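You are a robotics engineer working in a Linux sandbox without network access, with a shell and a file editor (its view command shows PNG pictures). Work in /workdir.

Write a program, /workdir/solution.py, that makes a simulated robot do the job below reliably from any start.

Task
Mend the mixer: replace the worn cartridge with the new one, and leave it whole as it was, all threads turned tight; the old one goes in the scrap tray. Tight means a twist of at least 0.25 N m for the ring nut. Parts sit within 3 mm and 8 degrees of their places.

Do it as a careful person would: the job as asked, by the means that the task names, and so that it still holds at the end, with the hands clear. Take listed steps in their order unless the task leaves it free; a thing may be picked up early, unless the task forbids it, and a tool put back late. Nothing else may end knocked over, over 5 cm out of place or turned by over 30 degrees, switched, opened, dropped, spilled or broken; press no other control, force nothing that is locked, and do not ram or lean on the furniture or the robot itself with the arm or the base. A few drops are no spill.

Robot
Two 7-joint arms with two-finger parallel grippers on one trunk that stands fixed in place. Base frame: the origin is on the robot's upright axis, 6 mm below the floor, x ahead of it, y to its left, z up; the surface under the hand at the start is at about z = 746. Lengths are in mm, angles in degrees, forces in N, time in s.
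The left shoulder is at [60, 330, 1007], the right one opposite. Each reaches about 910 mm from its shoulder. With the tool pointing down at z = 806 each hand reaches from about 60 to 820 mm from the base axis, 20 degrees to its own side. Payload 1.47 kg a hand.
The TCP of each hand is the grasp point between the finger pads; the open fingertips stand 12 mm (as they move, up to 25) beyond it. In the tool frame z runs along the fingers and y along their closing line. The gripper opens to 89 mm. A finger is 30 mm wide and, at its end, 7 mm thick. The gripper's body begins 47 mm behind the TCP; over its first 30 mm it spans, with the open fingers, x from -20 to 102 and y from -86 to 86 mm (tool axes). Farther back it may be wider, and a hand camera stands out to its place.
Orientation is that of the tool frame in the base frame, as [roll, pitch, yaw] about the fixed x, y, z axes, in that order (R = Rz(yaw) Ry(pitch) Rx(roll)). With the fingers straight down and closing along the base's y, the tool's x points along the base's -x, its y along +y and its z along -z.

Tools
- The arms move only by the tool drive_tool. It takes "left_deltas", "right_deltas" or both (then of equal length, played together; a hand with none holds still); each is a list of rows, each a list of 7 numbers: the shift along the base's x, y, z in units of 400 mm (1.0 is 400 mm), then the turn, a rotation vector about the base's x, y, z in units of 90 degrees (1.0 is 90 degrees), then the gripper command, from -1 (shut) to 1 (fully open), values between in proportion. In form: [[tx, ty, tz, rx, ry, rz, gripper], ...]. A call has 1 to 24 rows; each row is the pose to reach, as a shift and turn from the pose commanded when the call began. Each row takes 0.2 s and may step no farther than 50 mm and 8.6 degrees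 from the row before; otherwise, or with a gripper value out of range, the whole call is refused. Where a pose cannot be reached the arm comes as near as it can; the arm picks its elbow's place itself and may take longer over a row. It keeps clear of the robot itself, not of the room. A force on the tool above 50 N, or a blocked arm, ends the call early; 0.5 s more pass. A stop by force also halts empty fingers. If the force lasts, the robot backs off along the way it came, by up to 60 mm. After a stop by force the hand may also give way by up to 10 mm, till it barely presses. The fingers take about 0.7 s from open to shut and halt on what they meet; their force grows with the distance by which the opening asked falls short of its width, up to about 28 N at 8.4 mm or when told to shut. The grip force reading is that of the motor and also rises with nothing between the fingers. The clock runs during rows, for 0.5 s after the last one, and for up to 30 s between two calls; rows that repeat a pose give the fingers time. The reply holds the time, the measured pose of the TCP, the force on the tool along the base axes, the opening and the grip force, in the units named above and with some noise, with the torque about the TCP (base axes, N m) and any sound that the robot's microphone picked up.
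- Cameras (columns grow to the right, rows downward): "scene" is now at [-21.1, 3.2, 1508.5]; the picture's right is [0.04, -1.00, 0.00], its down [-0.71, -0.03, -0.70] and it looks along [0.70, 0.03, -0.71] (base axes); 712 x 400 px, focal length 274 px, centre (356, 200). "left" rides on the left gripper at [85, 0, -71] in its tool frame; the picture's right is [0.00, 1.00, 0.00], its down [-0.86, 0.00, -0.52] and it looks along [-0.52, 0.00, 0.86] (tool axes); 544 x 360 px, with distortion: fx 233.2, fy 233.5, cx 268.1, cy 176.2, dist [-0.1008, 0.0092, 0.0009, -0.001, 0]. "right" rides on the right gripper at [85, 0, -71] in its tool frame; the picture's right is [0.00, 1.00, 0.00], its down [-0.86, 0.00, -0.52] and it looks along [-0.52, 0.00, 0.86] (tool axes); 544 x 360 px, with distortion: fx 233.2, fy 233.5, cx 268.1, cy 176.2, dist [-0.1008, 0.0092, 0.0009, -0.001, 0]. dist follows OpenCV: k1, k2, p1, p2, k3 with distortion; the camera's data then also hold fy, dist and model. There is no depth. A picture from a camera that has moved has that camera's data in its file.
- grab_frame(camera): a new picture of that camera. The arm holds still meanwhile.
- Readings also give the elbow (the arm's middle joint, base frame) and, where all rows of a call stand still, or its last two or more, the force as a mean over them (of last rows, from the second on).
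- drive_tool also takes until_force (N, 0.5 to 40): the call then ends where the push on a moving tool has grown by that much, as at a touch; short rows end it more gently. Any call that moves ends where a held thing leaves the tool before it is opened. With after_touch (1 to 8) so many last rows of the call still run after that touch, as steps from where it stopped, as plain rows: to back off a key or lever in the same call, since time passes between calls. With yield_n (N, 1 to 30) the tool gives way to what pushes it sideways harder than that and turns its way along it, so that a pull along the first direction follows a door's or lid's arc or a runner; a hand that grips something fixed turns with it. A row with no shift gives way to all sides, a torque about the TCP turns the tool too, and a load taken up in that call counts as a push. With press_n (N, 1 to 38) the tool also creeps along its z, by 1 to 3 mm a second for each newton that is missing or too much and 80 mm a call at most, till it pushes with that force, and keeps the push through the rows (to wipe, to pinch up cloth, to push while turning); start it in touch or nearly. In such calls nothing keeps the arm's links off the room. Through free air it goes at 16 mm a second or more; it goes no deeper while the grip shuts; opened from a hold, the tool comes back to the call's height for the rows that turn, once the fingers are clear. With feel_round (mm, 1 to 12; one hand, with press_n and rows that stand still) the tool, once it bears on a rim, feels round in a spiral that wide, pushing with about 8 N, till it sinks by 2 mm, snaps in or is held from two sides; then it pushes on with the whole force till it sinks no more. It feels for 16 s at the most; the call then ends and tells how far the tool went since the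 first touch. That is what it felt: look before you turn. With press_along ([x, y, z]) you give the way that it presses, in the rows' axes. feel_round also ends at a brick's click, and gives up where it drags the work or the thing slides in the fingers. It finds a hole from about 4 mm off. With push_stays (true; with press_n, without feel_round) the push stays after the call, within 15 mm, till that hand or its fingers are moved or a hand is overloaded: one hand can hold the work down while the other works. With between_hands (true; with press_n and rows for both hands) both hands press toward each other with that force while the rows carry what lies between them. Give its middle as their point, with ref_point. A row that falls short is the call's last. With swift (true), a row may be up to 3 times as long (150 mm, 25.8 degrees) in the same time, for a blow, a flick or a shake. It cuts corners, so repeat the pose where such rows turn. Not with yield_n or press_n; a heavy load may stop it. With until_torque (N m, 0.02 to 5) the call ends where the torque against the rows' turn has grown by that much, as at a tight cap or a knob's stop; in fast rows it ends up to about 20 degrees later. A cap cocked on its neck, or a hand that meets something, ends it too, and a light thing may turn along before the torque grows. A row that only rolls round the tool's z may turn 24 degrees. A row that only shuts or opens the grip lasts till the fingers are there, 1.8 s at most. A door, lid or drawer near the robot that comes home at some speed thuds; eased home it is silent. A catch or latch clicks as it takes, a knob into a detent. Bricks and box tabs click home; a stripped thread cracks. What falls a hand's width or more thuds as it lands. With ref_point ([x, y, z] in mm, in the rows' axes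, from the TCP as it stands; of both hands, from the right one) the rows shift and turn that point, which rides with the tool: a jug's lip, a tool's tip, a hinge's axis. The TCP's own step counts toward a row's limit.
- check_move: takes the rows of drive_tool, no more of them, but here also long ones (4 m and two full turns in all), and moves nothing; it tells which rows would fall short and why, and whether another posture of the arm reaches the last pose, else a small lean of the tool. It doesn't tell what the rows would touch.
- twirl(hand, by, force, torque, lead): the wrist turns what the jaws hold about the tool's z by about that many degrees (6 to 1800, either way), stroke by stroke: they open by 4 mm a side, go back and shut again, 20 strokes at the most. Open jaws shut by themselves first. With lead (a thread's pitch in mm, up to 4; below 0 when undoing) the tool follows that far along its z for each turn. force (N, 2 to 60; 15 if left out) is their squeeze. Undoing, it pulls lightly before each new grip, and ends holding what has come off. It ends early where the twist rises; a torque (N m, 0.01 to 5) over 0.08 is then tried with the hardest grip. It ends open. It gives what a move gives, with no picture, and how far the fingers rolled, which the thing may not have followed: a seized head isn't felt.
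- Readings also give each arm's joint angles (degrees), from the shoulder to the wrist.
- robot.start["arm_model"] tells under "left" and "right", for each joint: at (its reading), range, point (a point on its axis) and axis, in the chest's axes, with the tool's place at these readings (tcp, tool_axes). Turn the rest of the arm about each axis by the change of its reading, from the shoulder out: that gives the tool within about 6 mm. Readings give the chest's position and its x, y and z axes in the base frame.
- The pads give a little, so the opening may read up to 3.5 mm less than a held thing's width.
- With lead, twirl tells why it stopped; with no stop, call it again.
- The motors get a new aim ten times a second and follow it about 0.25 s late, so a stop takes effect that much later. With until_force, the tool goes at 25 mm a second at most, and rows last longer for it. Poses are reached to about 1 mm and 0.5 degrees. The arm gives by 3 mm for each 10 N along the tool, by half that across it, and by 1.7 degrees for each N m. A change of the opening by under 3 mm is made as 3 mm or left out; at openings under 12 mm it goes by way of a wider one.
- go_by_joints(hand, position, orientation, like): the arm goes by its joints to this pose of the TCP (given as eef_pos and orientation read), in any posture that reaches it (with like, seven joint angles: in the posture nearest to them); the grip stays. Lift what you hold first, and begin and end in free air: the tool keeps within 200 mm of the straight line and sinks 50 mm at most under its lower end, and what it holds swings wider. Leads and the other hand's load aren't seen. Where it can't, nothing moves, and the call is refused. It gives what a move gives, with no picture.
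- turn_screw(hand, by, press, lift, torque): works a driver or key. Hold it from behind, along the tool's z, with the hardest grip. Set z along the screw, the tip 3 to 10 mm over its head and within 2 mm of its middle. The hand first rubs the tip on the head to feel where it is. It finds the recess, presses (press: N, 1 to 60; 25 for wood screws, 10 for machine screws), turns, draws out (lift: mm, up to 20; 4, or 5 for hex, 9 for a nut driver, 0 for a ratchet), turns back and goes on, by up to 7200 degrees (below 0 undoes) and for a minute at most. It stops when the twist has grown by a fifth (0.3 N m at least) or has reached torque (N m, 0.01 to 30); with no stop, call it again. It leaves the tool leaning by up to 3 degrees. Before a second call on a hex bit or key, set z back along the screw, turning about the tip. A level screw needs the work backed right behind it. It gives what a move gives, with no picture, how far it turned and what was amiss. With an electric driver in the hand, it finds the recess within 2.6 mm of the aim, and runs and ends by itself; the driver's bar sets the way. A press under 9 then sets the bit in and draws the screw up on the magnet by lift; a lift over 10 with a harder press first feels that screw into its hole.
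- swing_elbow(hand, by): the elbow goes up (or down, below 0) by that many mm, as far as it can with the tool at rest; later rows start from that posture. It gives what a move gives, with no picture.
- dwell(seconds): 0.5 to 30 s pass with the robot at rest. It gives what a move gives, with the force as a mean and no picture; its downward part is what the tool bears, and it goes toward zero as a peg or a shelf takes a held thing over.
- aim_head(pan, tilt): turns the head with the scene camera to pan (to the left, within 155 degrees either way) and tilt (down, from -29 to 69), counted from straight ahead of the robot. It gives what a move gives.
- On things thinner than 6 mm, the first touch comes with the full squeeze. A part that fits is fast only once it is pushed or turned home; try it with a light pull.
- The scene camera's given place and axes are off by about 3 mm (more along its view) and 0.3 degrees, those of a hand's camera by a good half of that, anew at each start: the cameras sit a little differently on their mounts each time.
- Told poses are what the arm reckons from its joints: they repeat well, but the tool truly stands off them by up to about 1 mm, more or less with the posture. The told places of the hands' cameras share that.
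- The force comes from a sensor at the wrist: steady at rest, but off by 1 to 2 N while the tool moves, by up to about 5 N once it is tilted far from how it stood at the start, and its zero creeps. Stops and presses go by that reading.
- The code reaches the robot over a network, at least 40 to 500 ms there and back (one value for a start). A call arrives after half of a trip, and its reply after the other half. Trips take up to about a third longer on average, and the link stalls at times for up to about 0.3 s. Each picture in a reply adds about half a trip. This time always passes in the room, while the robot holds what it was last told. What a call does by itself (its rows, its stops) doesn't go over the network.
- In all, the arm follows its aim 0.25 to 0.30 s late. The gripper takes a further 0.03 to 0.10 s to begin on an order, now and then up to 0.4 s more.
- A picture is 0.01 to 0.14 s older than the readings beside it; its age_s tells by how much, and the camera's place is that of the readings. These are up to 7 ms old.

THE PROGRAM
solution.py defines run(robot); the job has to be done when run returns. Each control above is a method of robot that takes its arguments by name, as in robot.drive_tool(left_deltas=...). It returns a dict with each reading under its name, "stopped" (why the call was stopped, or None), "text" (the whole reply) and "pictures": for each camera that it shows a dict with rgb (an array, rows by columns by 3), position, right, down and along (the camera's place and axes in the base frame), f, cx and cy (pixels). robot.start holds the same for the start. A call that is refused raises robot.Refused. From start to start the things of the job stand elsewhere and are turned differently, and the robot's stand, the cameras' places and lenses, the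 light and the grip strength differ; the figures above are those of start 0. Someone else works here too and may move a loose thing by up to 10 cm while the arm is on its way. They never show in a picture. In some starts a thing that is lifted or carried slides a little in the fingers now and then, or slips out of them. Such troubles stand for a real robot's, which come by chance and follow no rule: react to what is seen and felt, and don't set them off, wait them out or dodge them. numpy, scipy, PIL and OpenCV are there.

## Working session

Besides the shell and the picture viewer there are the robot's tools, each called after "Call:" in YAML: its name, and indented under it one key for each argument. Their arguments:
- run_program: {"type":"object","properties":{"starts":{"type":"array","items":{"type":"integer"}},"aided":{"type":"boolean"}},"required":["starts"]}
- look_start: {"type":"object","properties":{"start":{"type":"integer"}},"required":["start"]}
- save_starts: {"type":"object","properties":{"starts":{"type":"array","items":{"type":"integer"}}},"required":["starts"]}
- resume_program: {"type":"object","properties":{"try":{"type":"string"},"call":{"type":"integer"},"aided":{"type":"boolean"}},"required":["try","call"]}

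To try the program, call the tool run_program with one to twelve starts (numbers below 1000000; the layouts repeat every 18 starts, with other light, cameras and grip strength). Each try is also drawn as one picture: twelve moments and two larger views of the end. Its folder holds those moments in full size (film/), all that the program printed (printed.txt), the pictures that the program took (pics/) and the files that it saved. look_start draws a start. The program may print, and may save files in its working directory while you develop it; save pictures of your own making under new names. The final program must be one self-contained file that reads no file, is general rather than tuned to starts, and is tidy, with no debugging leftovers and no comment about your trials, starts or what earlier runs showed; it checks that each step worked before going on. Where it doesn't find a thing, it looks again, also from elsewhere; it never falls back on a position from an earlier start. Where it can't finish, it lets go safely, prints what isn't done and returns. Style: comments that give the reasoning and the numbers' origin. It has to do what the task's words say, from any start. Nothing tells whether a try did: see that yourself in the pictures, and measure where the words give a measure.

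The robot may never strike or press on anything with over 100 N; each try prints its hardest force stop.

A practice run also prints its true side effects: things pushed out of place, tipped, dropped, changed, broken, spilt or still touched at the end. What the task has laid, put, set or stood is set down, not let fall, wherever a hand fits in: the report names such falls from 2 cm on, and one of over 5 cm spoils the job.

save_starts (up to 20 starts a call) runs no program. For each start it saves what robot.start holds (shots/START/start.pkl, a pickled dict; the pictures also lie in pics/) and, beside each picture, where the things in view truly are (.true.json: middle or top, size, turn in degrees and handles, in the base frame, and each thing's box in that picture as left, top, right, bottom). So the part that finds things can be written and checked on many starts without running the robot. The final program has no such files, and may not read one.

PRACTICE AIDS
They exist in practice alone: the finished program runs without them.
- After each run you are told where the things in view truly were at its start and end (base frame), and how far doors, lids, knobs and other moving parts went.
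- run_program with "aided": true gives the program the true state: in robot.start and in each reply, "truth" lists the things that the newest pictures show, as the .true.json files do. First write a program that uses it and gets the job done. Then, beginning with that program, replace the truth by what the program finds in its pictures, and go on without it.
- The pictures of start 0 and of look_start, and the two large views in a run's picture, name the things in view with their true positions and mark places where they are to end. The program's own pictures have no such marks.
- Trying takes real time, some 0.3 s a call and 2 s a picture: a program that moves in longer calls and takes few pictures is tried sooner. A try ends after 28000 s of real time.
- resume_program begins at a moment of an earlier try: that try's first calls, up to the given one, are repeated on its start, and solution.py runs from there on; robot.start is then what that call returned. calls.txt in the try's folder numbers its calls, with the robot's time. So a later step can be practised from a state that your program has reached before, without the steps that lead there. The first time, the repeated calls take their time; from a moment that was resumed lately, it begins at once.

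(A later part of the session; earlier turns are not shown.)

```bash
cd /workdir && cat src/40_hand.py src/50_bench.py
```

```text
# ---------------------------------------------------------------------------------------------------------------- arms

WIDE = 89.0           # the gripper's full opening
TOUCH = 3.0           # the least push that stands out from the 1 to 2 N by which the reading is off in motion


def gripper_boxes(opening):
    """Half of the tool in its own axes, from its told sizes: two corners and a mesh width for each box."""
    half, tip = opening / 2, tip_reach(opening)
    return [((-15, half, tip - 14), (15, half + 8, tip), 7),               # fingertip
            ((-15, half, tip - 42), (15, half + 12, tip - 14), 8),         # finger
            ((-18, half, tip - 62), (18, half + 24, tip - 42), 10),        # knuckle
            ((-24, 0, -77), (24, 54 + 0.75 * half, -45), 10),              # body and links
            ((20, 0, -100), (106, 28, -44), 13),                           # camera
            ((-45, 0, -300), (45, 55, -77), 20)]                           # wrist


@cache
def gripper_points(opening):
    points = []
    for low, high, step in gripper_boxes(opening):
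        points += itertools.product(*(np.linspace(a, b, math.ceil((b - a) / step) + 1) for a, b in zip(low, high)))
    return np.vstack([points, np.multiply(points, [1, -1, 1])])


def gripper_meets(points, opening, margin=1.0):
    folded = np.column_stack([points[:, 0], np.abs(points[:, 1]), points[:, 2]])
    return any(((folded + margin > low) & (folded - margin < high)).all(1).any()
               for low, high, _ in gripper_boxes(opening))


Wrist = collections.namedtuple('Wrist', 'bend side roll')


class Hand:
    """One arm: its last readings, its reach, its camera and its moves."""

    # From the arm model: the two long links, the angle at which the forearm's axis is cranked off its link, and the
    # way from the wrist sideways and then along the tool to the TCP.
    UPPER_ARM, FOREARM, CRANK, WRIST_SIDE, WRIST_BACK = 297.7, 351.2, 12.7, 76.0, 247.0

    def __init__(self, robot, side):
        self.robot, self.side, self.sign = robot, side, 1 if side == 'left' else -1
        self.shoulder = np.add(robot.start['arm_model'][side]['point'][0], robot.start['chest position'])
        self.rest = tool_pose((330, 400 * self.sign, 1050), 0)             # before its shoulder, clear of the other arm
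        self.opening, self.told = WIDE, ''
        self.load = self.mount = self.rest_joints = None
        self.misses = []                                                   # tool poses that came to nothing
        self.note(robot.start)
        self.idle_force = self.force
        self.told_mount = inv(self.pose) @ camera_pose(robot.start['pictures'][side])

    def note(self, reply):
        """Takes in a reply. Fingers that shut to less than a cartridge's stem (8 mm) have lost their load."""
        def read(name):
            return np.array(reply[f'{self.side}_{name}'], float)

        self.pose = frame(read('eef_pos'), Rotation.from_euler('xyz', read('orientation'), degrees=True).as_matrix())
        self.force, self.width, self.joints = read('wrist_force'), float(read('grip_width')), read('joint angles')
        self.stopped = reply['stopped']
        self.told += reply['text']
        if self.load and self.width < 5:
            self.load.pose = self.pose @ inv(self.load.grip)
            self.load = None
            raise Lost

    def look(self):
        picture = self.robot.grab_frame(camera=self.side)['pictures'][self.side]
        tool = camera_pose(picture) @ inv(self.told_mount)
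        if self.mount is None and self.width > WIDE - 1:
            self.mount = true_mount(View(picture, tool, self.told_mount, self.width))
        return View(picture, tool, self.told_mount if self.mount is None else self.mount, self.width)

    def is_out(self):
        return apart(self.pose, self.rest) > 30

    def points(self, opening=0):
        """The tool, opened at least so far, and what it carries, in the tool's axes."""
        points = gripper_points(round(max(self.width, opening)))
        return np.vstack([points, moved(inv(self.load.grip), self.load.shape.points)]) if self.load else points

    def spare_reach(self, pose):
        """How many mm the arm has left before it is stretched."""
        along = pose[:3, 2]
        flange = place_of(pose) - self.WRIST_BACK * along - self.shoulder
        axial = flange @ along
        return self.UPPER_ARM + self.FOREARM - math.hypot(axial, norm(flange - axial * along) - self.WRIST_SIDE)

    def within_reach(self, pose):
        """Leans the tool away from the shoulder, degree by degree, till twice the arm model's error of 6 mm is to
        spare: a stretched elbow may snap through and stick."""
        across = np.cross(place_of(pose) - self.shoulder, UP)
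        for _ in range(50):
            if self.spare_reach(pose) < 12:
                pose = turn(across / norm(across), place_of(pose)) @ pose
        return pose

    def wrist(self, pose):
        """With the elbow up: how far the wrist is bent and to which side, and the last joint's angle."""
        along = pose[:3, 2]
        flange = wrist = place_of(pose) - self.WRIST_BACK * along - self.shoulder
        for _ in range(3):
            span = min(norm(wrist), self.UPPER_ARM + self.FOREARM - 1)
            pitch = (math.asin(wrist[2] / norm(wrist)) - math.radians(self.CRANK)
                     - math.acos((span ** 2 + self.FOREARM ** 2 - self.UPPER_ARM ** 2) / (2 * span * self.FOREARM)))
            outward = at(wrist, 0) / norm(wrist[:2])
            forearm = math.cos(pitch) * outward + math.sin(pitch) * UP
            link = forearm - (forearm @ along) * along
            wrist = flange - self.WRIST_SIDE * link / norm(link)
        down = along @ (math.sin(pitch) * outward - math.cos(pitch) * UP)
        aside = outward[0] * along[1] - outward[1] * along[0]
        return Wrist(math.degrees(math.acos(forearm @ along)), bearing((down, aside)), bearing(link @ pose[:3, :2]))

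    def twisted(self):
        """Whether the elbow has snapped through (it is straight at 22 degrees) or the wrist has flipped, so that
        planned poses are out of reach."""
        return self.joints[3] < 24 or abs(self.sign * self.joints[6] - self.wrist(self.pose).roll) > 80

    def line(self, start, end, step):
        """Poses from start to end, at most `step` mm and 7.5 degrees (a row may turn 8.6) apart. They roll the way
        that keeps the last joint inside its range."""
        tilt = swing_between(start[:3, 2], end[:3, 2])
        roll, shift = -heading_of(inv(turn(tilt) @ start) @ end), place_of(end) - place_of(start)
        if abs(roll) > 20:
            sweep = wrap(bearing(place_of(end) - self.shoulder) - bearing(place_of(start) - self.shoulder))
            roll -= 360 * round((self.sign * self.joints[6] + roll - sweep - self.wrist(end).roll) / 360)
        count = max(1, math.ceil(norm(shift) / step), math.ceil(math.hypot(roll, norm(tilt)) / 7.5))
        return [frame(place_of(start) + share * shift, (turn(share * tilt) @ start @ turn(-share * roll * UP))[:3, :3])
                for share in np.arange(1, count + 1) / count]

    def drive(self, poses, **options):
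        """A row for each pose, in drive_tool's units and 24 to a call. False if they were stopped."""
        start = self.pose
        for first in range(0, len(poses), 24):
            chunk = poses[first:first + 24]
            rows = [np.r_[(place_of(pose) - place_of(start)) / 400, rotvec_of(pose @ inv(start)) / 90,
                          2 * self.opening / WIDE - 1].tolist() for pose in chunk]
            self.note(self.robot.drive_tool(**{f'{self.side}_deltas': rows}, **options))
            if self.stopped:
                if self.load and 'left the tool' in str(self.stopped):     # let the fingers show whether it is gone
                    self.open_to(0)
                return False
            start = chunk[-1]
        return True

    def go(self, pose, step=20.0):
        return self.drive(self.line(self.pose, pose, step))

    def open_to(self, opening):
        self.opening = float(np.clip(opening, 0, WIDE))
        self.drive([self.pose])

    def settle(self, pose, within=0.35):
        """Creeps to a pose; False if something keeps it well off. A move ends up to 1 mm off as the joints stick, so
        small errors are taken up in part only, lest the tool hunt to and fro."""
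        for _ in range(5):
            off, askew = place_of(pose) - place_of(self.pose), rotvec_of(pose @ inv(self.pose))
            error = max(norm(off * [1, 1, 0.5]), 0.7 * norm(askew))        # a degree is 0.7 mm at a cartridge's foot
            nudge = frame(0.75 * off) @ turn(0.75 * askew, place_of(self.pose)) @ self.pose
            poses = self.line(self.pose, pose, 5) if error > 2 else [nudge]
            if error < within or not self.drive(poses, until_force=TOUCH + 1):
                break
        return norm(place_of(pose) - place_of(self.pose)) < 2.5

    def sink(self, depth, beyond=0.0):
        """Goes down by `depth`, and slowly by `beyond` more, till something is felt. True if it was."""
        slow = raised(self.pose, -max(depth - 4, 0) if beyond else -depth)
        poses = self.line(self.pose, slow, 4) + self.line(slow, raised(self.pose, -depth - beyond), 1.5)
        return not self.drive(poses, until_force=TOUCH)

    def strain(self, way, limit, done):
        """Pulls (way 1) or pushes (-1) along the vertical till done(mm gone, load) or the load passes `limit`.
        The arm is a spring: a step of 3 mm adds about 4 N. Under load it also sags sideways, which would jam the part,
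        so each step takes out the side force (by the told give of 0.15 mm a newton) and some of the drift."""
        start, shifted, turned = self.pose, np.zeros(3), np.zeros(3)
        for count in range(45):
            force, gone = self.force - self.idle_force, place_of(self.pose) - place_of(start)
            finished = done(way * gone[2], -way * force[2])
            if finished or -way * force[2] > limit or (count and self.stopped):
                break
            shift, tilt = at(0.15 * force - 0.4 * gone, 3 * way), 0.4 * rotvec_of(start @ inv(self.pose))
            shifted, turned = shifted + shift, turned + tilt
            self.go(frame(shift) @ turn(tilt, place_of(self.pose)) @ self.pose, step=1.6)
        if not self.stopped:                                               # take back what the tool hasn't followed
            self.go(frame(gone[2] * UP - shifted) @ turn(-turned, place_of(self.pose)) @ self.pose, step=6)
        return finished

    def pull_free(self, limit):
        """True once the tool has risen by more than the pads give and nothing holds it back."""
        return self.strain(1, limit, lambda gone, load: gone > 4 and load < 2)

    def twirl(self, **arguments):
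        self.told = ''
        self.note(self.robot.twirl(hand=self.side, **arguments))


# ------------------------------------------------------------------------------------------- getting about and finding

TALLEST = 70          # of the loose parts, a cartridge: one that someone has moved may stand anywhere
SLIDE = 16            # extra room under a carried part: a cartridge that slides off its neck hangs on by its stem
CAMERA_TILT = 31      # between a hand camera's view and its tool's z


class Bench:
    """Both arms and what they know of the table. The hand nearer to the tap is the fitter."""

    def __init__(self, robot):
        self.robot, self.table = robot, Table()
        self.hands = [Hand(robot, 'right'), Hand(robot, 'left')]
        self.tap = self.fitter = None
        self.tray = Tray()

    def obstacles(self, hand):
        """The relief, 9 mm wider, since the arm lags and cuts corners."""
        return cv2.dilate(self.table.relief([hand.load]), disc(7))

    def route(self, hand, goal, margin):
        """Poses up, across and down, at 200 mm a second, or half of that with a load."""
        poses = hand.line(hand.pose, goal, 15)
        if not alike(hand.pose, goal, 12, 12):
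            relief, points = np.maximum(self.obstacles(hand), TALLEST), hand.points()
            level = max(pose[2, 3] + margin - self.table.clearance(moved(pose, points), relief)
                        for pose in [hand.pose] + poses)
            up, over = (hand.within_reach(raised(end, max(level - end[2, 3], 0))) for end in (hand.pose, goal))
            poses = [pose for start, end in ((hand.pose, up), (up, over), (over, goal))
                     for pose in hand.line(start, end, 20 if hand.load else 40) + [end]]
        return poses + [goal]

    def travel(self, hand, goal, opening=None):
        """Goes to a pose in free air, once the other arm has made way; if that fails, higher up and by way of the rest
        pose. Empty fingers change their opening only at the goal, since they may start beside something."""
        for other in self.hands:
            if other is not hand and other.is_out() and not other.load:
                self.retire(other)
        for margin in (9 + SLIDE if hand.load else 9, 45, 90):
            free = hand.drive(self.route(hand, goal, margin))
            if free and norm(place_of(hand.pose) - place_of(goal)) < 6 and not hand.twisted():
                break
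            self.retire(hand)
        else:
            raise Trouble(f'the {hand.side} hand does not get to {place_of(goal).round()}')
        if opening is not None and not hand.load and abs(hand.width - opening) > 1:
            hand.open_to(opening)

    def retire(self, hand):
        """Takes the hand to its rest pose, where there is room to bring the arm back into its first posture."""
        if not any(hand.drive(self.route(hand, hand.rest, margin)) for margin in (25, 60, 120)):
            raise Trouble(f'the {hand.side} arm is held up: {hand.stopped}')
        if hand.rest_joints is None:
            hand.rest_joints = hand.joints
        elif np.abs(hand.joints - hand.rest_joints).max() > 40:
            angles = Rotation.from_matrix(hand.rest[:3, :3]).as_euler('xyz', degrees=True)
            hand.note(self.robot.go_by_joints(hand=hand.side, position=place_of(hand.rest).tolist(),
                                              orientation=angles.tolist(), like=hand.rest_joints.tolist()))

    def nearest_hand(self, point):
        """A hand that is out already is preferred, and one that carries something stays at work."""
        return min(self.hands, key=lambda hand: (not hand.load, norm(hand.shoulder - point) - 120 * hand.is_out()))

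    def look_down(self, hand, over, height):
        """A picture straight down from over a place, or from as near it as the arm gets (380 to 760 mm from its
        shoulder). The camera then stands 36 mm farther out than the TCP."""
        way = at(over, 0) - at(hand.shoulder, 0)
        place = at(hand.shoulder, self.table.level + height) + way * np.clip(norm(way) - 36, 380, 760) / norm(way)
        self.travel(hand, hand.within_reach(tool_pose(place, bearing(way), CAMERA_TILT)), WIDE)
        return hand.look()

    def look_close(self, hand, point, side):
        """A slanting picture of a point from 160 mm off, or from higher up where something is in the way."""
        back = frame((-20, 0, -75))
        axes = hand.within_reach(tool_pose(point, bearing(point - hand.shoulder) + side) @ back)[:3, :3]
        tool = frame(point, axes) @ back
        room = self.table.clearance(moved(tool, hand.points(WIDE)), self.obstacles(hand))
        self.travel(hand, hand.within_reach(raised(tool, max(15 - room, 0))), WIDE)
        return hand.look()

    def survey(self):
        """Charts the table from above the card's top, with three pictures for each half of the arms' reach, and three
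        more if they don't show the tap. Gives the tap's scale and the pictures."""
        views = []
        for stations in (((520, 330), (740, 300), (660, 60)), ((450, 120), (620, 480), (800, 150))):
            views += [self.look_down(hand, (x, hand.sign * y), 315) for hand in self.hands for x, y in stations]
            self.table.chart(views)
            scale = self.measure_tap(views)
            if scale:
                self.table.chart(views)                                    # anew, with the table's true height
                self.table.enter(self.tap)
                return scale, views
        raise Trouble('the tap is not to be seen')

    def measure_tap(self, views):
        """Only the real tap, and none of its drawings on the card, matches in all views at once. Three close pictures
        from all round then give its place, its scale and the table's height. Gives the scale, or None."""
        def fit(pose, views):
            return whole.fit(pose, views, [slide(10 * UP), grow(0.06, place_of(pose))], (7, 6, 5, *REACHES))

        whole = Thing('tap', WHOLE_TAP, SLATE, (48, 4), range(0, 360, 6))
        for view in reversed(views):
            pose, _ = whole.search(view, self.table.top(100), whole.rests())
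            if pose is not None:
                pose, match = fit(fit(pose, [view])[0], views + [view])
                if match > SURE:
                    break
        else:
            return None
        self.fitter = hand = min(self.hands, key=lambda hand: apart(pose, frame(hand.shoulder)))
        away = bearing(place_of(pose) - hand.shoulder)
        place = moved(standing(moved(pose, 168 * UP), away), -20 * X)      # the fingertips 15 mm over the lever
        close = []
        for side in (-120, 120, 0):
            self.travel(hand, hand.within_reach(tool_pose(place, away + side)))
            close.append(hand.look())
        pose, match = fit(pose, close)
        if match < FOUND:
            return None
        scale, self.table.level = pose[2, 2:]
        self.tap = Thing('tap', TAP, SLATE, (48, 4), (), scale)
        self.tap.pose = standing(place_of(pose), heading_of(pose))
        return scale

    def sightings(self, thing, views, places):
        """Searches each view; gives poses and matches, first the one that all views together bear out best.
        It may be raised or propped up on something if that matches clearly better, but not sunk into the table."""
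        finds = []
        for view in views:
            order = [other for other in views if other is not view] + [view]
            for guess in thing.guesses(view, places):
                ways = [slide(3 * UP), swing(3 * X, place_of(guess)), swing(3 * Y, place_of(guess))]
                fits = []
                for count, trust in ((0, 1), (1, 0.95), (3, 0.85)):        # more freedom always matches a little better
                    pose, match = thing.fit(guess, order, ways[:count])
                    sunk = thing.heights(pose).min() < self.table.level - 4
                    fits.append((0 if sunk else trust * match, pose, match))
                finds.append(max(fits, key=lambda fit: fit[0])[1:])
        return sorted((find for find in finds if find[1] > CONFIRMED), key=lambda find: -find[1])

    def confirm(self, thing, pose, sides):
        """Looks closely at a sighting, which also shows what face is up. Likenesses on the card or on the tap's body
        don't match from both sides."""
        middle = moved(pose, thing.shape.points).mean(0)
        hand = self.nearest_hand(middle)
        views = [self.look_close(hand, middle, side) for side in sides]
        places = self.table.top()
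        for pose, match in self.sightings(thing, views, places[norm((places - middle)[:, :2], axis=1) < 55]):
            worst = min(thing.fit(pose, [view], reaches=REACHES[-2:])[1] for view in views)
            if match > (FOUND + CONFIRMED) / 2 and worst > (CONFIRMED + LIKELY) / 2:
                thing.pose = pose
                return True
        return False

    def find(self, thing):
        """Looks for a thing that isn't where it was: over that place, then a picture's width farther round it, and so
        on. Pictures come in pairs, 130 mm apart, to see round what stands in the way."""
        middle = place_of(self.tap.pose if thing.pose is None else thing.pose)
        places = self.table.top() if thing.pose is None else self.table.top(12)
        stations = ((-40, 0), (-170, 0), (-130, 260), (-130, -260), (60, 260), (60, -260), (-130, -560), (-130, 560),
                    (0, 0))
        for station, sides in zip(stations, itertools.cycle([(-100, 100), (150, 40), (-150, -40)])):
            over = at(np.clip(middle[:2] + station, (400, -480), (800, 480)), middle[2])
            hand = self.nearest_hand(over)
            views = [self.look_down(hand, over + side * 65 * Y, 190) for side in SIDES]
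            poses = [pose for pose, _ in self.sightings(thing, views, places)]
            elsewhere = [pose for pose in poses if apart(pose, poses[0]) > TALLEST]
            if any(self.confirm(thing, pose, sides) for pose in poses[:1] + elsewhere[:1]):
                return
        raise Trouble(f'the {thing.name} is not to be found')

    def check(self, thing, view):
        """Corrects a thing's pose from one picture. False if it is not within 30 mm of where it was thought to be."""
        rests = thing.rests() if tilt_of(thing.pose) < 3 else [frame(axes=thing.pose[:3, :3])]
        places = place_of(thing.pose) + [(x, y, 0) for x in range(-30, 31, 2) for y in range(-30, 31, 2)]
        kept, found = thing.fit(thing.pose, [view]), thing.search(view, places, rests)
        pose, match = found if found[1] > max(kept[1] + 0.04, FOUND) else kept
        if match > CONFIRMED:
            thing.pose = pose
        return match > CONFIRMED

    def follow(self, thing, view):
        """Brings a thing's pose up to date, by a search if need be. False if it has moved."""
        before = thing.pose
        if not self.check(thing, view):
            self.find(thing)
        return apart(thing.pose, before) < 12
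```

```bash
cd /workdir && cat src/60_plan.py
```

```text
# ------------------------------------------------------------------------------------------------------------ planning

Move = collections.namedtuple('Move', 'cost hand grip target')
Push = collections.namedtuple('Push', 'cost hand start end')


class Planner(Bench):
    """Chooses hands, grips and places. Costs are counted in degrees of the tool's lean."""

    def holder(self, part):
        return next((hand for hand in self.hands if hand.load is part), None)

    def on_tap(self, pose):
        """Over the tap's bore, and well above its plate."""
        return apart(pose, self.tap.pose) < 20 and pose[2, 3] > self.table.level + 40

    def tap_things(self):
        return [self.tap] + [thing for thing in self.table.things if self.on_tap(thing.pose)]

    def hover(self, part):
        """The part's pose 9 mm over all that is on the tap."""
        top = max(thing.heights().max() for thing in self.tap_things() if thing is not part)
        return raised(part.home, top + 9 - part.home[2, 3])

    def targets(self, part, goal):
        """Poses for the part at its goal, each with a cost. In the tray it may rest on whichever face is down."""
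        if goal == 'tap':
            return [(0, part.home)]
        if goal == 'table':
            return self.free_places(part, [turn(heading_of(part.home) * UP)], [self.fitter])
        face = min((np.eye(4), part.lying, part.upturned), key=lambda face: abs(tilt_of(face) - tilt_of(part.pose)))
        return [(0, raised(self.tray.pose, TRAY_FLOOR) @ turn(heading * UP) @ face) for heading in range(0, 360, 15)]

    def free_places(self, part, rests, hands):
        """For each way of resting, the best place and its cost: with 60 mm all round for the gripper, 360 to 620 mm
        from these hands' shoulders, where an upright tool turns freely, and else near the tap."""
        room = self.table.distance_from(self.table.relief([part]))
        places = self.table.places(room > 35)[::3]
        cost = 0.05 * norm(places - place_of(self.tap.pose), axis=1)
        for hand in hands:
            reach = norm((places - hand.shoulder)[:, :2], axis=1)
            cost += np.abs(reach - np.clip(reach, 360, 620))
        targets = []
        for rest in rests:
            gaps = room[self.table.index(places[:, None] + moved(rest, part.shape.points[::8]))].min(1)
            costs = cost + np.maximum(60 - gaps, 0) + 0.1 * abs(wrap(heading_of(rest) - heading_of(rests[0])))
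            targets.append((costs.min(), frame(places[costs.argmin()]) @ rest))
        return targets

    def shared_places(self, part, like):
        """Free places that both hands reach, for the part tilted as in the pose `like` and turned any way."""
        rest = raised(frame(axes=like[:3, :3]), -(part.shape.points @ like[2, :3]).min())
        return self.free_places(part, [turn(more * UP) @ rest for more in range(0, 360, 30)], self.hands)

    def reliefs(self, part, at_tap=False):
        """What is in the way of a hand that takes the part, and the same with 12 mm to spare."""
        relief = self.table.relief([part] + (self.tap_things() if at_tap else []))
        return relief, cv2.dilate(relief, disc(9))

    def effort(self, hand, tool, opening, reliefs, rise=60):
        """How awkward a pose is; infinite if the hand can't take it and rise from it. The lean is bounded by the camera
        and the wrist coming down to the table, the roll by the last joint's 175 degrees. A wrist that is nearly
        straight, or bent to the far side, flips over."""
        lean = math.degrees(math.atan2(tool[2, 0], -tool[2, 2]))
        if abs(tool[2, 1]) > math.sin(math.radians(20)) or not -48 < lean < 69:
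            return math.inf
        wrist, spare = hand.wrist(tool), min(hand.spare_reach(tool), hand.spare_reach(raised(tool, rise)))
        if abs(wrist.roll) > 165 or wrist.bend < 12 or abs(wrist.side) > 110 or spare < 6:
            return math.inf
        points = moved(tool, gripper_points(round(opening)))
        blocked, cramped = (self.table.clearance(points, relief) < -Table.CELL for relief in reliefs)
        if blocked:
            return math.inf
        drawbacks = cramped + sum(alike(tool, miss, 20, 25) for miss in hand.misses)
        return abs(lean) + 0.08 * abs(wrist.roll) + max(30 - spare, 25 - wrist.bend, 0) + 30 * drawbacks

    def plan(self, part, targets, to_tap=False, grips=None, pose=None):
        """The hand, grip and target that are easiest at both ends, from where the part is or from a supposed pose.
        None if there are none."""
        def setting(at_tap):
            return part.span, self.reliefs(part, at_tap), self.hover(part)[2, 3] - part.home[2, 3] if at_tap else 60

        holder, pose = (self.holder(part), part.pose) if pose is None else (None, pose)
        from_tap = self.on_tap(pose) and not holder
        hands = [self.fitter] if from_tap or to_tap else self.hands
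        start, end = setting(from_tap), setting(to_tap)
        if holder:
            starts = [(0, holder, part.grip)] if holder in hands else []
        else:
            starts = [(cost + self.effort(hand, pose @ grip, *start) + 15 * (hand is not self.fitter), hand, grip)
                      for cost, grip in (part.grips(from_tap, to_tap) if grips is None else grips)
                      if part.clears_ground(grip, pose) for hand in hands]
        best = Move(math.inf, None, None, None)
        for first, hand, grip in sorted(starts, key=lambda option: option[0]):
            for cost, target in targets:
                if first + cost < best.cost:
                    move = Move(first + cost + self.effort(hand, target @ grip, *end), hand, grip, target)
                    best = move if move.cost < best.cost else best
        return best if best.hand else None

    def plan_passing(self, part, pose):
        return self.plan(part, [(0, pose)], grips=part.passing_grips, pose=pose)

    def pushes(self, part):
        """Pushes of 45 mm by the shut fingertips, which begin 5 mm behind the part and low enough not to tip it.
        The cheapest leave it with the most room, and nearer to the robot."""
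        reliefs = self.reliefs(part)
        room = self.table.distance_from(reliefs[0] > 12)                   # the tap's plate is no hindrance
        points, middle = moved(part.pose, part.shape.points), moved(part.pose, 0.4 * part.tall * UP)
        tall = np.ptp(points[:, 2])
        height = points[:, 2].min() + min(0.45 * tall, 9)
        for course, aside in itertools.product(range(0, 360, 15), (0, -10, 10)):
            way, across = turn(course * UP)[:3, :2].T
            now, *later = (self.table.clearance(points + gone * way, reliefs[0]) for gone in (0, 15, 30, 45))
            if min(later) < min(now, -4) - 1.5:                            # it would run into something
                continue
            back = (points[np.abs((points - middle) @ across - aside) < 18] @ way).min()
            gain = room[self.table.index(points + 45 * way)].mean() - 12 * way[0]
            for side, lean in itertools.product(range(0, 360, 30), (0, 12, -12, 28, -28, 45, 60)):
                tool = tool_pose(middle + aside * across, course + side, lean) @ frame(-tip_reach(0) * UP)
                fingers = moved(tool, gripper_points(0))
                low = fingers[:, 2].min()
                front = (fingers[fingers[:, 2] < low + tall] @ way).max()
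                start = frame((back - 5 - front) * way + (height - low) * UP) @ tool
                stops = [frame(gone * way) @ start for gone in (0, 25, 50)]
                for hand in self.hands:
                    effort = max(self.effort(hand, stop, 0, reliefs) for stop in stops)
                    if effort < math.inf:
                        cost = effort + 0.3 * abs(side % 180 - 90) + 2 * abs(aside) - 2 * gain
                        yield Push(cost, hand, start, stops[-1])
```

```bash
cd /workdir && cat src/70_job.py
```

```text
# ------------------------------------------------------------------------------------------------------------- the job

PITCH = 1.5           # of the ring nut's thread
HARDEST = 37          # just over the 35 N that a push fit may take
SEATED = 2.5          # how far over its place a part may be seen; the task allows 3 mm


class Job(Planner):
    """Moves the parts between tap, table and tray."""

    def __init__(self, robot):
        super().__init__(robot)
        self.todo = ['finding the things, and so the whole repair']

    def mend(self):
        scale, views = self.survey()
        lever, dome, ring, nut, worn, new = parts = make_parts(scale)
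        for part in parts:
            part.home = raised(self.tap.pose, part.seat)
        for part in (lever, dome, ring, nut, worn):
            part.pose = part.home
            self.table.enter(part)
        for thing in (self.tray, new):
            sightings = self.sightings(thing, views, self.table.top())
            thing.pose = next((pose for pose, match in sightings if match > FOUND), None)
            if thing.pose is None:
                self.find(thing)
            self.table.enter(thing)

        steps = [(part, 'table') for part in (lever, dome, ring, nut)] + [(worn, 'tray')]
        steps += [(part, 'tap') for part in (new, nut, ring, dome, lever)]
        self.todo = [f'{part.name} to the {goal}' for part, goal in steps]
        for part, goal in steps:
            self.bring(part, goal)
            del self.todo[0]

        self.todo = ['making sure that the worn cartridge is still in the tray']
        view = self.look_down(self.nearest_hand(place_of(worn.pose)), place_of(worn.pose) - 50 * X, 190)
        for thing in (self.tray, worn):
            self.follow(thing, view)
        if not self.tray.holds(worn):
            self.bring(worn, 'tray')

    def bring(self, part, goal):
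        """Keeps at it: a fallen part may need four moves, and may fall again. To park it, any place will do."""
        for _ in range(20):
            try:
                if self.advance(part, goal):
                    return
            except Lost:
                self.find(part)
            if goal == 'table' and not self.holder(part) and not self.on_tap(part.pose):
                return
        raise Trouble(f'the {part.name} does not get to the {goal}')

    def advance(self, part, goal):
        """Takes the part to its goal if one grip serves at both ends. True once it has been seen to be there."""
        move = self.plan(part, self.targets(part, goal), goal == 'tap')
        if not move:
            if goal == 'tray' and not self.holder(part) and self.tray.holds(part):
                return True
        elif not self.take(part, move):
            return False
        elif goal != 'tap':
            return self.set_down(part, move.hand, move.target, goal == 'tray')
        elif self.slide_on(part, move.hand):
            return self.fasten(part, move.hand)
        self.rearrange(part)
        return False

    def rearrange(self, part):
        """Makes a part easier to take, by the first of these that can be done: standing it where both hands reach,
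        passing it from hand to hand to turn it over, moving it as it lies (if possible to where one of those can be
        done), and pushing it into the open."""
        def dead_end(pose):
            return not self.plan(part, upright, pose=pose) and not self.plan_passing(part, pose)

        upright, held = self.shared_places(part, part.home), self.holder(part)
        move = self.plan(part, upright)
        passing = None if move or held else self.plan_passing(part, part.pose)
        if not move and not passing:
            places = self.shared_places(part, turn(180 * X) @ inv(part.grip) if held else part.pose)
            move = self.plan(part, [(cost + 200 * dead_end(pose), pose) for cost, pose in places])
        if move:
            if self.take(part, move):
                self.set_down(part, move.hand, move.target)
        elif passing:
            if self.take(part, passing):
                self.hand_over(part, passing.hand)
        elif held:
            raise Trouble(f'there is no place to set the {part.name} down')
        else:
            self.push_out(part)

    def take(self, part, move):
        if not move.hand.load:
            tool, way = part.pose @ move.grip, self.take_off if self.on_tap(part.pose) else self.pick_up
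            if not way(part, move.hand, move.grip):
                move.hand.misses.append(tool)
        return move.hand.load is part

    def grasp(self, part, hand):
        """Shuts the fingers; their opening tells whether they have the part by its wall (the pads give a little)."""
        hand.idle_force = hand.force
        hand.open_to(0)
        if not part.width - 2.5 < hand.width < 2 * part.radius + 3.5:
            hand.open_to(part.span)
            return False
        held = inv(hand.pose) @ part.pose                                  # the pads push it to the middle
        part.grip, hand.load = inv(frame(-held[1, 3] * Y) @ held), part
        return True

    def regard(self, part, view):
        """Finds how the part sits in the fingers now: it may have slid as far as the pads reach, and tipped or spun by
        20 degrees. The grip as it was is kept unless another matches clearly better. False if nothing matches."""
        pose, (ahead, across, along) = view.tool @ inv(part.grip), view.tool[:3, :3].T
        middle = moved(pose, (part.band + 5) * UP)
        keyed = len(part.headings) > 1
        shifts = np.array([a * ahead + b * along for a in range(-10, 11) for b in range(-12, 25)])
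        guesses = []
        for tip, spin in itertools.product(range(-20, 21, 5), range(-18, 19, 3) if keyed else [0]):
            turned = turn(tip * across, middle) @ pose @ turn(spin * UP)
            scores = part.shape.scores(turned, view, shifts)
            guesses.append((scores.max(), frame(shifts[scores.argmax()]) @ turned))
        guesses.sort(key=lambda guess: -guess[0])
        few = [slide(ahead), slide(0.3 * across)] + ([swing(4 * pose[:3, 2], middle)] if keyed else [])
        kept, match = part.shape.fit(pose, [view], few, (2, 1.5, 1.5))
        slid, better = max((part.shape.fit(guess, [view], few + [slide(2 * along), swing(4 * across, middle)])
                            for _, guess in guesses[:4]), key=lambda find: find[1])
        part.grip = inv(slid if better > match + 0.08 else kept) @ view.tool
        return max(match, better) > LIKELY

    # At the table

    def pick_up(self, part, hand, grip):
        """It is looked at from 25 mm above and again between the fingers, since someone may move it at any time.
        The two pictures together also give its height. If it is off by more than the fingers' room, the caller plans
        anew."""
        planned = part.pose
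        rise = part.heights().max() + 25 - moved(planned @ grip, gripper_points(round(part.span)))[:, 2].min()
        self.travel(hand, hand.within_reach(raised(planned @ grip, rise)), part.span)
        views = [hand.look()]
        known = self.check(part, views[0])
        if known and alike(part.pose, planned, 6, 10):
            planned = part.pose
            clear = hand.settle(hand.within_reach(raised(planned @ grip, rise - 15)), 1.0) and not hand.sink(rise - 18)
            views.append(hand.look())
            known = clear and self.check(part, views[1])
            part.pose = part.fit(part.pose, views, [slide(UP)])[0]
            if known and alike(part.pose, planned, 4, 10):
                known = hand.settle(part.pose @ grip) and self.grasp(part, hand)
        if not known:
            self.find(part)
        return hand.load is part

    def set_down(self, part, hand, target, in_tray=False):
        """Lowers the part till it bears, lets go and looks that it stands there."""
        rise = 9 + SLIDE + (TRAY_RIM if in_tray else 0)
        self.travel(hand, raised(target @ part.grip, rise))
        view = hand.look()
        seen = self.regard(part, view)
        if in_tray and not self.follow(self.tray, view):
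            return False
        if self.effort(hand, target @ part.grip, part.span, self.reliefs(part)) == math.inf:
            return False                                                   # it has slid so far that the plan is void
        self.travel(hand, raised(target @ part.grip, rise))
        touched = hand.sink(rise, 10)
        pose = hand.pose @ inv(part.grip)
        if seen and (not touched or pose[2, 3] > target[2, 3] + 6):
            if not in_tray:                                                # this is not the bare table after all
                self.table.known[self.table.index(moved(pose, part.shape.points))] = 0
            return False
        part.pose, hand.load = frame(at(place_of(pose), target[2, 3]), target[:3, :3]), None
        hand.open_to(part.span)
        hand.go(raised(hand.pose, 30))
        view = hand.look()
        self.follow(part, view)
        if in_tray:
            self.follow(self.tray, view)
        return not in_tray or self.tray.holds(part)

    def hand_over(self, part, giver):
        """The hands meet in front of the chest with their fingers crossed, the part's top toward the taker."""
        def come(hand, pose):
            """The last joint is set with the tool upright, where its angle is known; then the tool swings out."""
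            self.travel(hand, plumb(pose))
            hand.go(pose)

        taker = next(hand for hand in self.hands if hand is not giver)
        meeting = frame((430, 0, self.table.level + 190)) @ turn(90 * giver.sign * X)
        tools = [meeting @ turn(spin * UP) @ part.grip for spin in range(0, 360, 10)]
        come(giver, min(tools, key=lambda tool: tool[2, 2] - 0.05 * tool[2, 0]))   # fingers down, or else camera up
        self.regard(part, giver.look())
        pose = giver.pose @ inv(part.grip)
        tool = max((pose @ grip for grip in part.second_grips(part.grip)), key=lambda tool: tool[0, 0], default=None)
        if tool is not None:
            come(taker, tool @ frame(-150 * UP))
            taker.open_to(part.span + 6)                                   # wider, as two arms' errors add up
            taker.settle(tool @ frame(-(part.tall + 10) * UP), 1.0)
            if taker.drive(taker.line(taker.pose, tool @ frame(-UP), 4), until_force=TOUCH + 2):
                part.pose = pose
                if self.grasp(part, taker):
                    giver.load = None
                    giver.open_to(part.span)
            empty = taker if giver.load else giver
            empty.go(empty.pose @ frame(-60 * UP), step=10)
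            empty.go(frame(110 * empty.sign * Y) @ empty.pose)
        for hand in sorted(self.hands, key=lambda hand: hand.load is part):
            hand.go(plumb(hand.pose))

    def push_out(self, part):
        """Slides a part that no grip can get at. 8 N move any of them, and stop the push if it is wedged."""
        push = min(self.pushes(part), key=lambda push: push.cost, default=None)
        if not push:
            raise Trouble(f'no hand can get at the {part.name}')
        _, hand, start, end = push
        hand.misses.append(start)
        self.travel(hand, raised(start, 60), 0)
        if not hand.sink(60):
            hand.drive(hand.line(hand.pose, end, 3), until_force=8)
        hand.go(frame(place_of(hand.pose) + 0.1 * (place_of(start) - place_of(end)), start[:3, :3]))
        hand.go(raised(hand.pose, 60))
        self.find(part)

    # At the tap

    def take_off(self, part, hand, grip):
        """The open fingers come down by feel from 8 mm over the stem. The part is lifted straight till it is clear."""
        top = max(thing.heights().max() for thing in self.tap_things())
        tool, rise = part.pose @ grip, top + 8 - part.pose[2, 3] - part.band
        self.travel(hand, raised(tool, rise), part.span)
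        hand.settle(raised(tool, rise), 1.0)
        if hand.sink(rise - 2) or not hand.settle(tool) or not self.grasp(part, hand):
            self.find(part)
            return False
        if part.fixing == 'thread' and part.pose[2, 3] < part.home[2, 3] + part.laid:
            self.unscrew(part, hand)
        elif not hand.pull_free(HARDEST):
            raise Trouble(f'the {part.name} does not come off')
        hand.go(hand.within_reach(raised(hand.pose, (self.hover(part) @ part.grip)[2, 3] - hand.pose[2, 3])), step=7)
        return True

    def unscrew(self, nut, hand):
        """The thread is about four turns long; a call may run out of strokes before that."""
        hand.load = None                                                   # the fingers open between strokes
        for _ in range(4):
            hand.twirl(by=-1440, force=30, lead=-PITCH)
            if 'come off' in hand.told:
                hand.opening, hand.load = 0.0, nut
                return
        raise Trouble('the ring nut does not come off')

    def slide_on(self, part, hand):
        """Lowers the part onto the tap, feeling round for the opening if it bears on a rim.
        False if it needs a new grip: it has slid too far in the fingers, or doesn't go on at the third go."""
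        hover = self.hover(part)
        for _ in range(3):
            self.travel(hand, hand.within_reach(raised(hover @ part.grip, SLIDE)))
            seen = self.regard(part, hand.look())
            if not seen or hand.spare_reach(hover @ part.grip) < 3 or not part.leaves_foot_free(part.grip):
                break
            hand.settle(hover @ part.grip)
            hand.idle_force, hand.told = hand.force, ''
            hand.sink(part.gap(hand) - part.laid, part.laid + 4)
            if part.gap(hand) > part.laid:
                hand.drive([hand.pose] * 4, press_n=6, feel_round=3, press_along=[0, 0, -1])
                hand.sink(part.gap(hand) - part.laid, part.laid + 4)
            if part.gap(hand) < part.laid and (part.fixing != 'lug' or self.push_in(part, hand)):
                return True
            hand.pull_free(25)
        return False

    def push_in(self, cartridge, hand):
        """Pushes against the seal's drag, with less than the 22 N at which the pads slide (two of them, 28 N, friction
        0.4). If the lug stands on the collar, 12 mm short of home, it is twisted to and fro till it finds its slot."""
        hand.strain(-1, 15, lambda gone, load: False)
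        for twist in (7, -14, 24, -34):
            if cartridge.gap(hand) < 6:
                break
            poses = [turn(angle * UP, place_of(cartridge.home)) @ hand.pose for angle in np.linspace(0, twist, 24)]
            hand.drive(poses, press_n=9, press_along=[0, 0, -1])
        return cartridge.gap(hand) < SEATED

    def fasten(self, part, hand):
        """Lets go of a part that has slid on and makes it fast. True if it is, and is seen to sit at its height."""
        part.pose, hand.load = raised(part.home, max(part.gap(hand), 0)), None
        hand.open_to(part.span)
        way = {'thread': self.tighten, 'snap': self.press_home}.get(part.fixing)
        fast = not way or way(part, hand)
        return self.seated(part, hand) and fast

    def tighten(self, nut, hand):
        """0.38 N m lies well over the 0.25 asked for, and under the 0.48 at which the pads slip (22 N at the nut's
        radius). Should a weak grip not give that, a little less will do."""
        hand.settle(raised(nut.pose, -PITCH) @ nut.grip_from(heading_of(inv(nut.pose) @ hand.pose), 0, nut.band))
        for torque in (0.38, 0.38, 0.33, 0.29):
            hand.twirl(by=1440, force=20, lead=PITCH, torque=torque)
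            if 'torque asked for' in hand.told:
                return True
        return False

    def press_home(self, part, hand):
        """The pads would slide on its wall, so the fingertips press on its top till it is heard to snap.
        A lean of 3 degrees gives the arm 13 mm more reach up there."""
        hand.go(hand.within_reach(raised(hand.pose, part.tall + 6)))
        hand.open_to(part.pressed_at)
        tool = tool_pose(place_of(part.pose), heading_of(hand.pose), 3)
        hand.settle(raised(tool, part.tall + 5) @ frame(-tip_reach(part.pressed_at) * UP), 0.8)
        hand.idle_force = hand.force
        hand.sink(0, 15)
        snapped = hand.strain(-1, HARDEST, lambda gone, load: 'snap' in hand.told)
        hand.go(hand.within_reach(raised(hand.pose, 8)))
        return snapped

    def seated(self, part, hand):
        """Looks how high the part sits on the tap, since it may have slid in the fingers after it was last seen."""
        hand.open_to(part.span)
        rises = np.arange(-3, 20, 0.25)
        rise = rises[np.argmax(part.shape.scores(part.home, hand.look(), np.outer(rises, UP)))]
        part.pose = part.home if rise <= SEATED else raised(part.home, rise)
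        return rise <= SEATED

    def withdraw(self):
        """Sets down what is still held and takes both hands away."""
        for hand in self.hands:
            with contextlib.suppress(Trouble, Lost, self.robot.Refused):
                if hand.load:
                    self.rearrange(hand.load)
            with contextlib.suppress(Trouble, self.robot.Refused):
                hand.load = None
                hand.open_to(max(hand.opening, hand.width + 15))
                self.retire(hand)


def run(robot):
    job = Job(robot)
    try:
        job.mend()
    except (Trouble, robot.Refused) as trouble:
        print(f'Stopped: {trouble}. Not done: {"; ".join(job.todo)}.')
    job.withdraw()
```

```bash
cd /workdir/dev && cat t13.py t30.py flip.py; ls ../data | tail -20
```

```text
from lib import *
# raw crops round a thing's logged pose: NAME run:k,k ...
ims=[]
for a in sys.argv[2:]:
    d,ks=a.split(':'); L=session(runs(d)[0])
    for k in map(int,ks.split(',')):
        e=L[k]; T=things(L)[sys.argv[1]]; v=view(e)
        P=np.array(L[min(k+1,len(L)-1)]['poses'][sys.argv[1]])
        if e['load']==sys.argv[1]: P=v.tool@inv(np.array(e['grip']))
        t=seen_truth(e,sys.argv[1])
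        c=np.array(t['centre']) if t else moved(P,T.tall/2*UP)
        q=v.project(c); h=max(T.radius*1.6,np.ptp(T.shape.points,axis=0).max()*0.7)*233/norm(c-v.eye)*1.15
        ims+=[draw(v,[],box=np.array((q[0]-h,q[1]-h,q[0]+h,q[1]+h)),sc=300/(2*h),label=f'{d[-3:]} {k} {t and t.get("tilt")}')]
sheet(ims,5)
from lib import *
ims=[]
for a in sys.argv[1:]:
    d,ks=a.split(':'); L=session(runs(d)[0])
    for k in map(int,ks.split(',')):
        e=L[k]; v=view(e); t=seen_truth(e,'stop ring'); c=np.array(t['centre'])
        q=v.project(c); h=21*233/norm(c-v.eye)
        ims+=[draw(v,[],box=np.array((q[0]-h,q[1]-h,q[0]+h,q[1]+h)),sc=330/(2*h),gam=0.55,label=f'{d[-3:]} {k} {t.get("tilt")}')]
sheet(ims,5)

_bring2 = Job.bring
def _peer(self, part):
    _S['stack'].append('peer stop ring')
    hand = self.nearest_hand(place_of(part.pose))
    top = at(place_of(part.pose), part.heights().max())
    for side in (180, 135, 90, 45, 0, -45, -90, -135):
        tool = tool_pose((0, 0, 0), side, -28)
        tool = frame(top + moved(turn(side * UP), (28, 0, 38)) - place_of(tool @ hand.mount)) @ tool
        if self.effort(hand, tool, WIDE, self.reliefs(part)) < math.inf:
            hand.open_to(WIDE); self.travel(hand, tool, WIDE); hand.look()
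    _S['stack'].pop()
def _b2(self, part, goal):
    _bring2(self, part, goal)
    if part.name == 'stop ring':
        _peer(self, part)
        lying = [(c, p) for c, p in self.shared_places(part, part.lying)]
        move = self.plan(part, lying)
        self.take(part, move); self.set_down(part, move.hand, move.target)
        if move.target[:3, 2] @ part.pose[:3, 2] > 0: part.pose = part.pose @ part.upturned
        for _ in range(4):
            if tilt_of(part.pose) > 20: self.rearrange(part)
        _peer(self, part)
        self.todo = []
        raise Trouble(str(_TRUTH['hot stop ring']['tilt']))
Job.bring = _b2
034_start207
034_start208
034_start209
039_start207
040_start210
040_start211
040_start212
040_start213
040_start214
040_start215
040_start216
040_start217
040_start218
040_start219
040_start220
040_start221
041_start200
041_start204
041_start206
041_start211
```

```bash
cd /workdir/dev && python3 t13.py "stop ring" 041_start200:15,16,17,33,34 041_start206:15,16,17,40,41 041_start204:15,16,17,18 041_start211:15; ls -la ../pics/m.png; tail -3 ../data/041_start200/printed.txt; tail -3 ../data/041_start206/printed.txt
```

```text
-rw-r--r-- 1 agent agent 1124636 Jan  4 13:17 ../pics/m.pngtail: cannot open '../data/041_start200/printed.txt' for reading: No such file or directory
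tail: cannot open '../data/041_start206/printed.txt' for reading: No such file or directory
```

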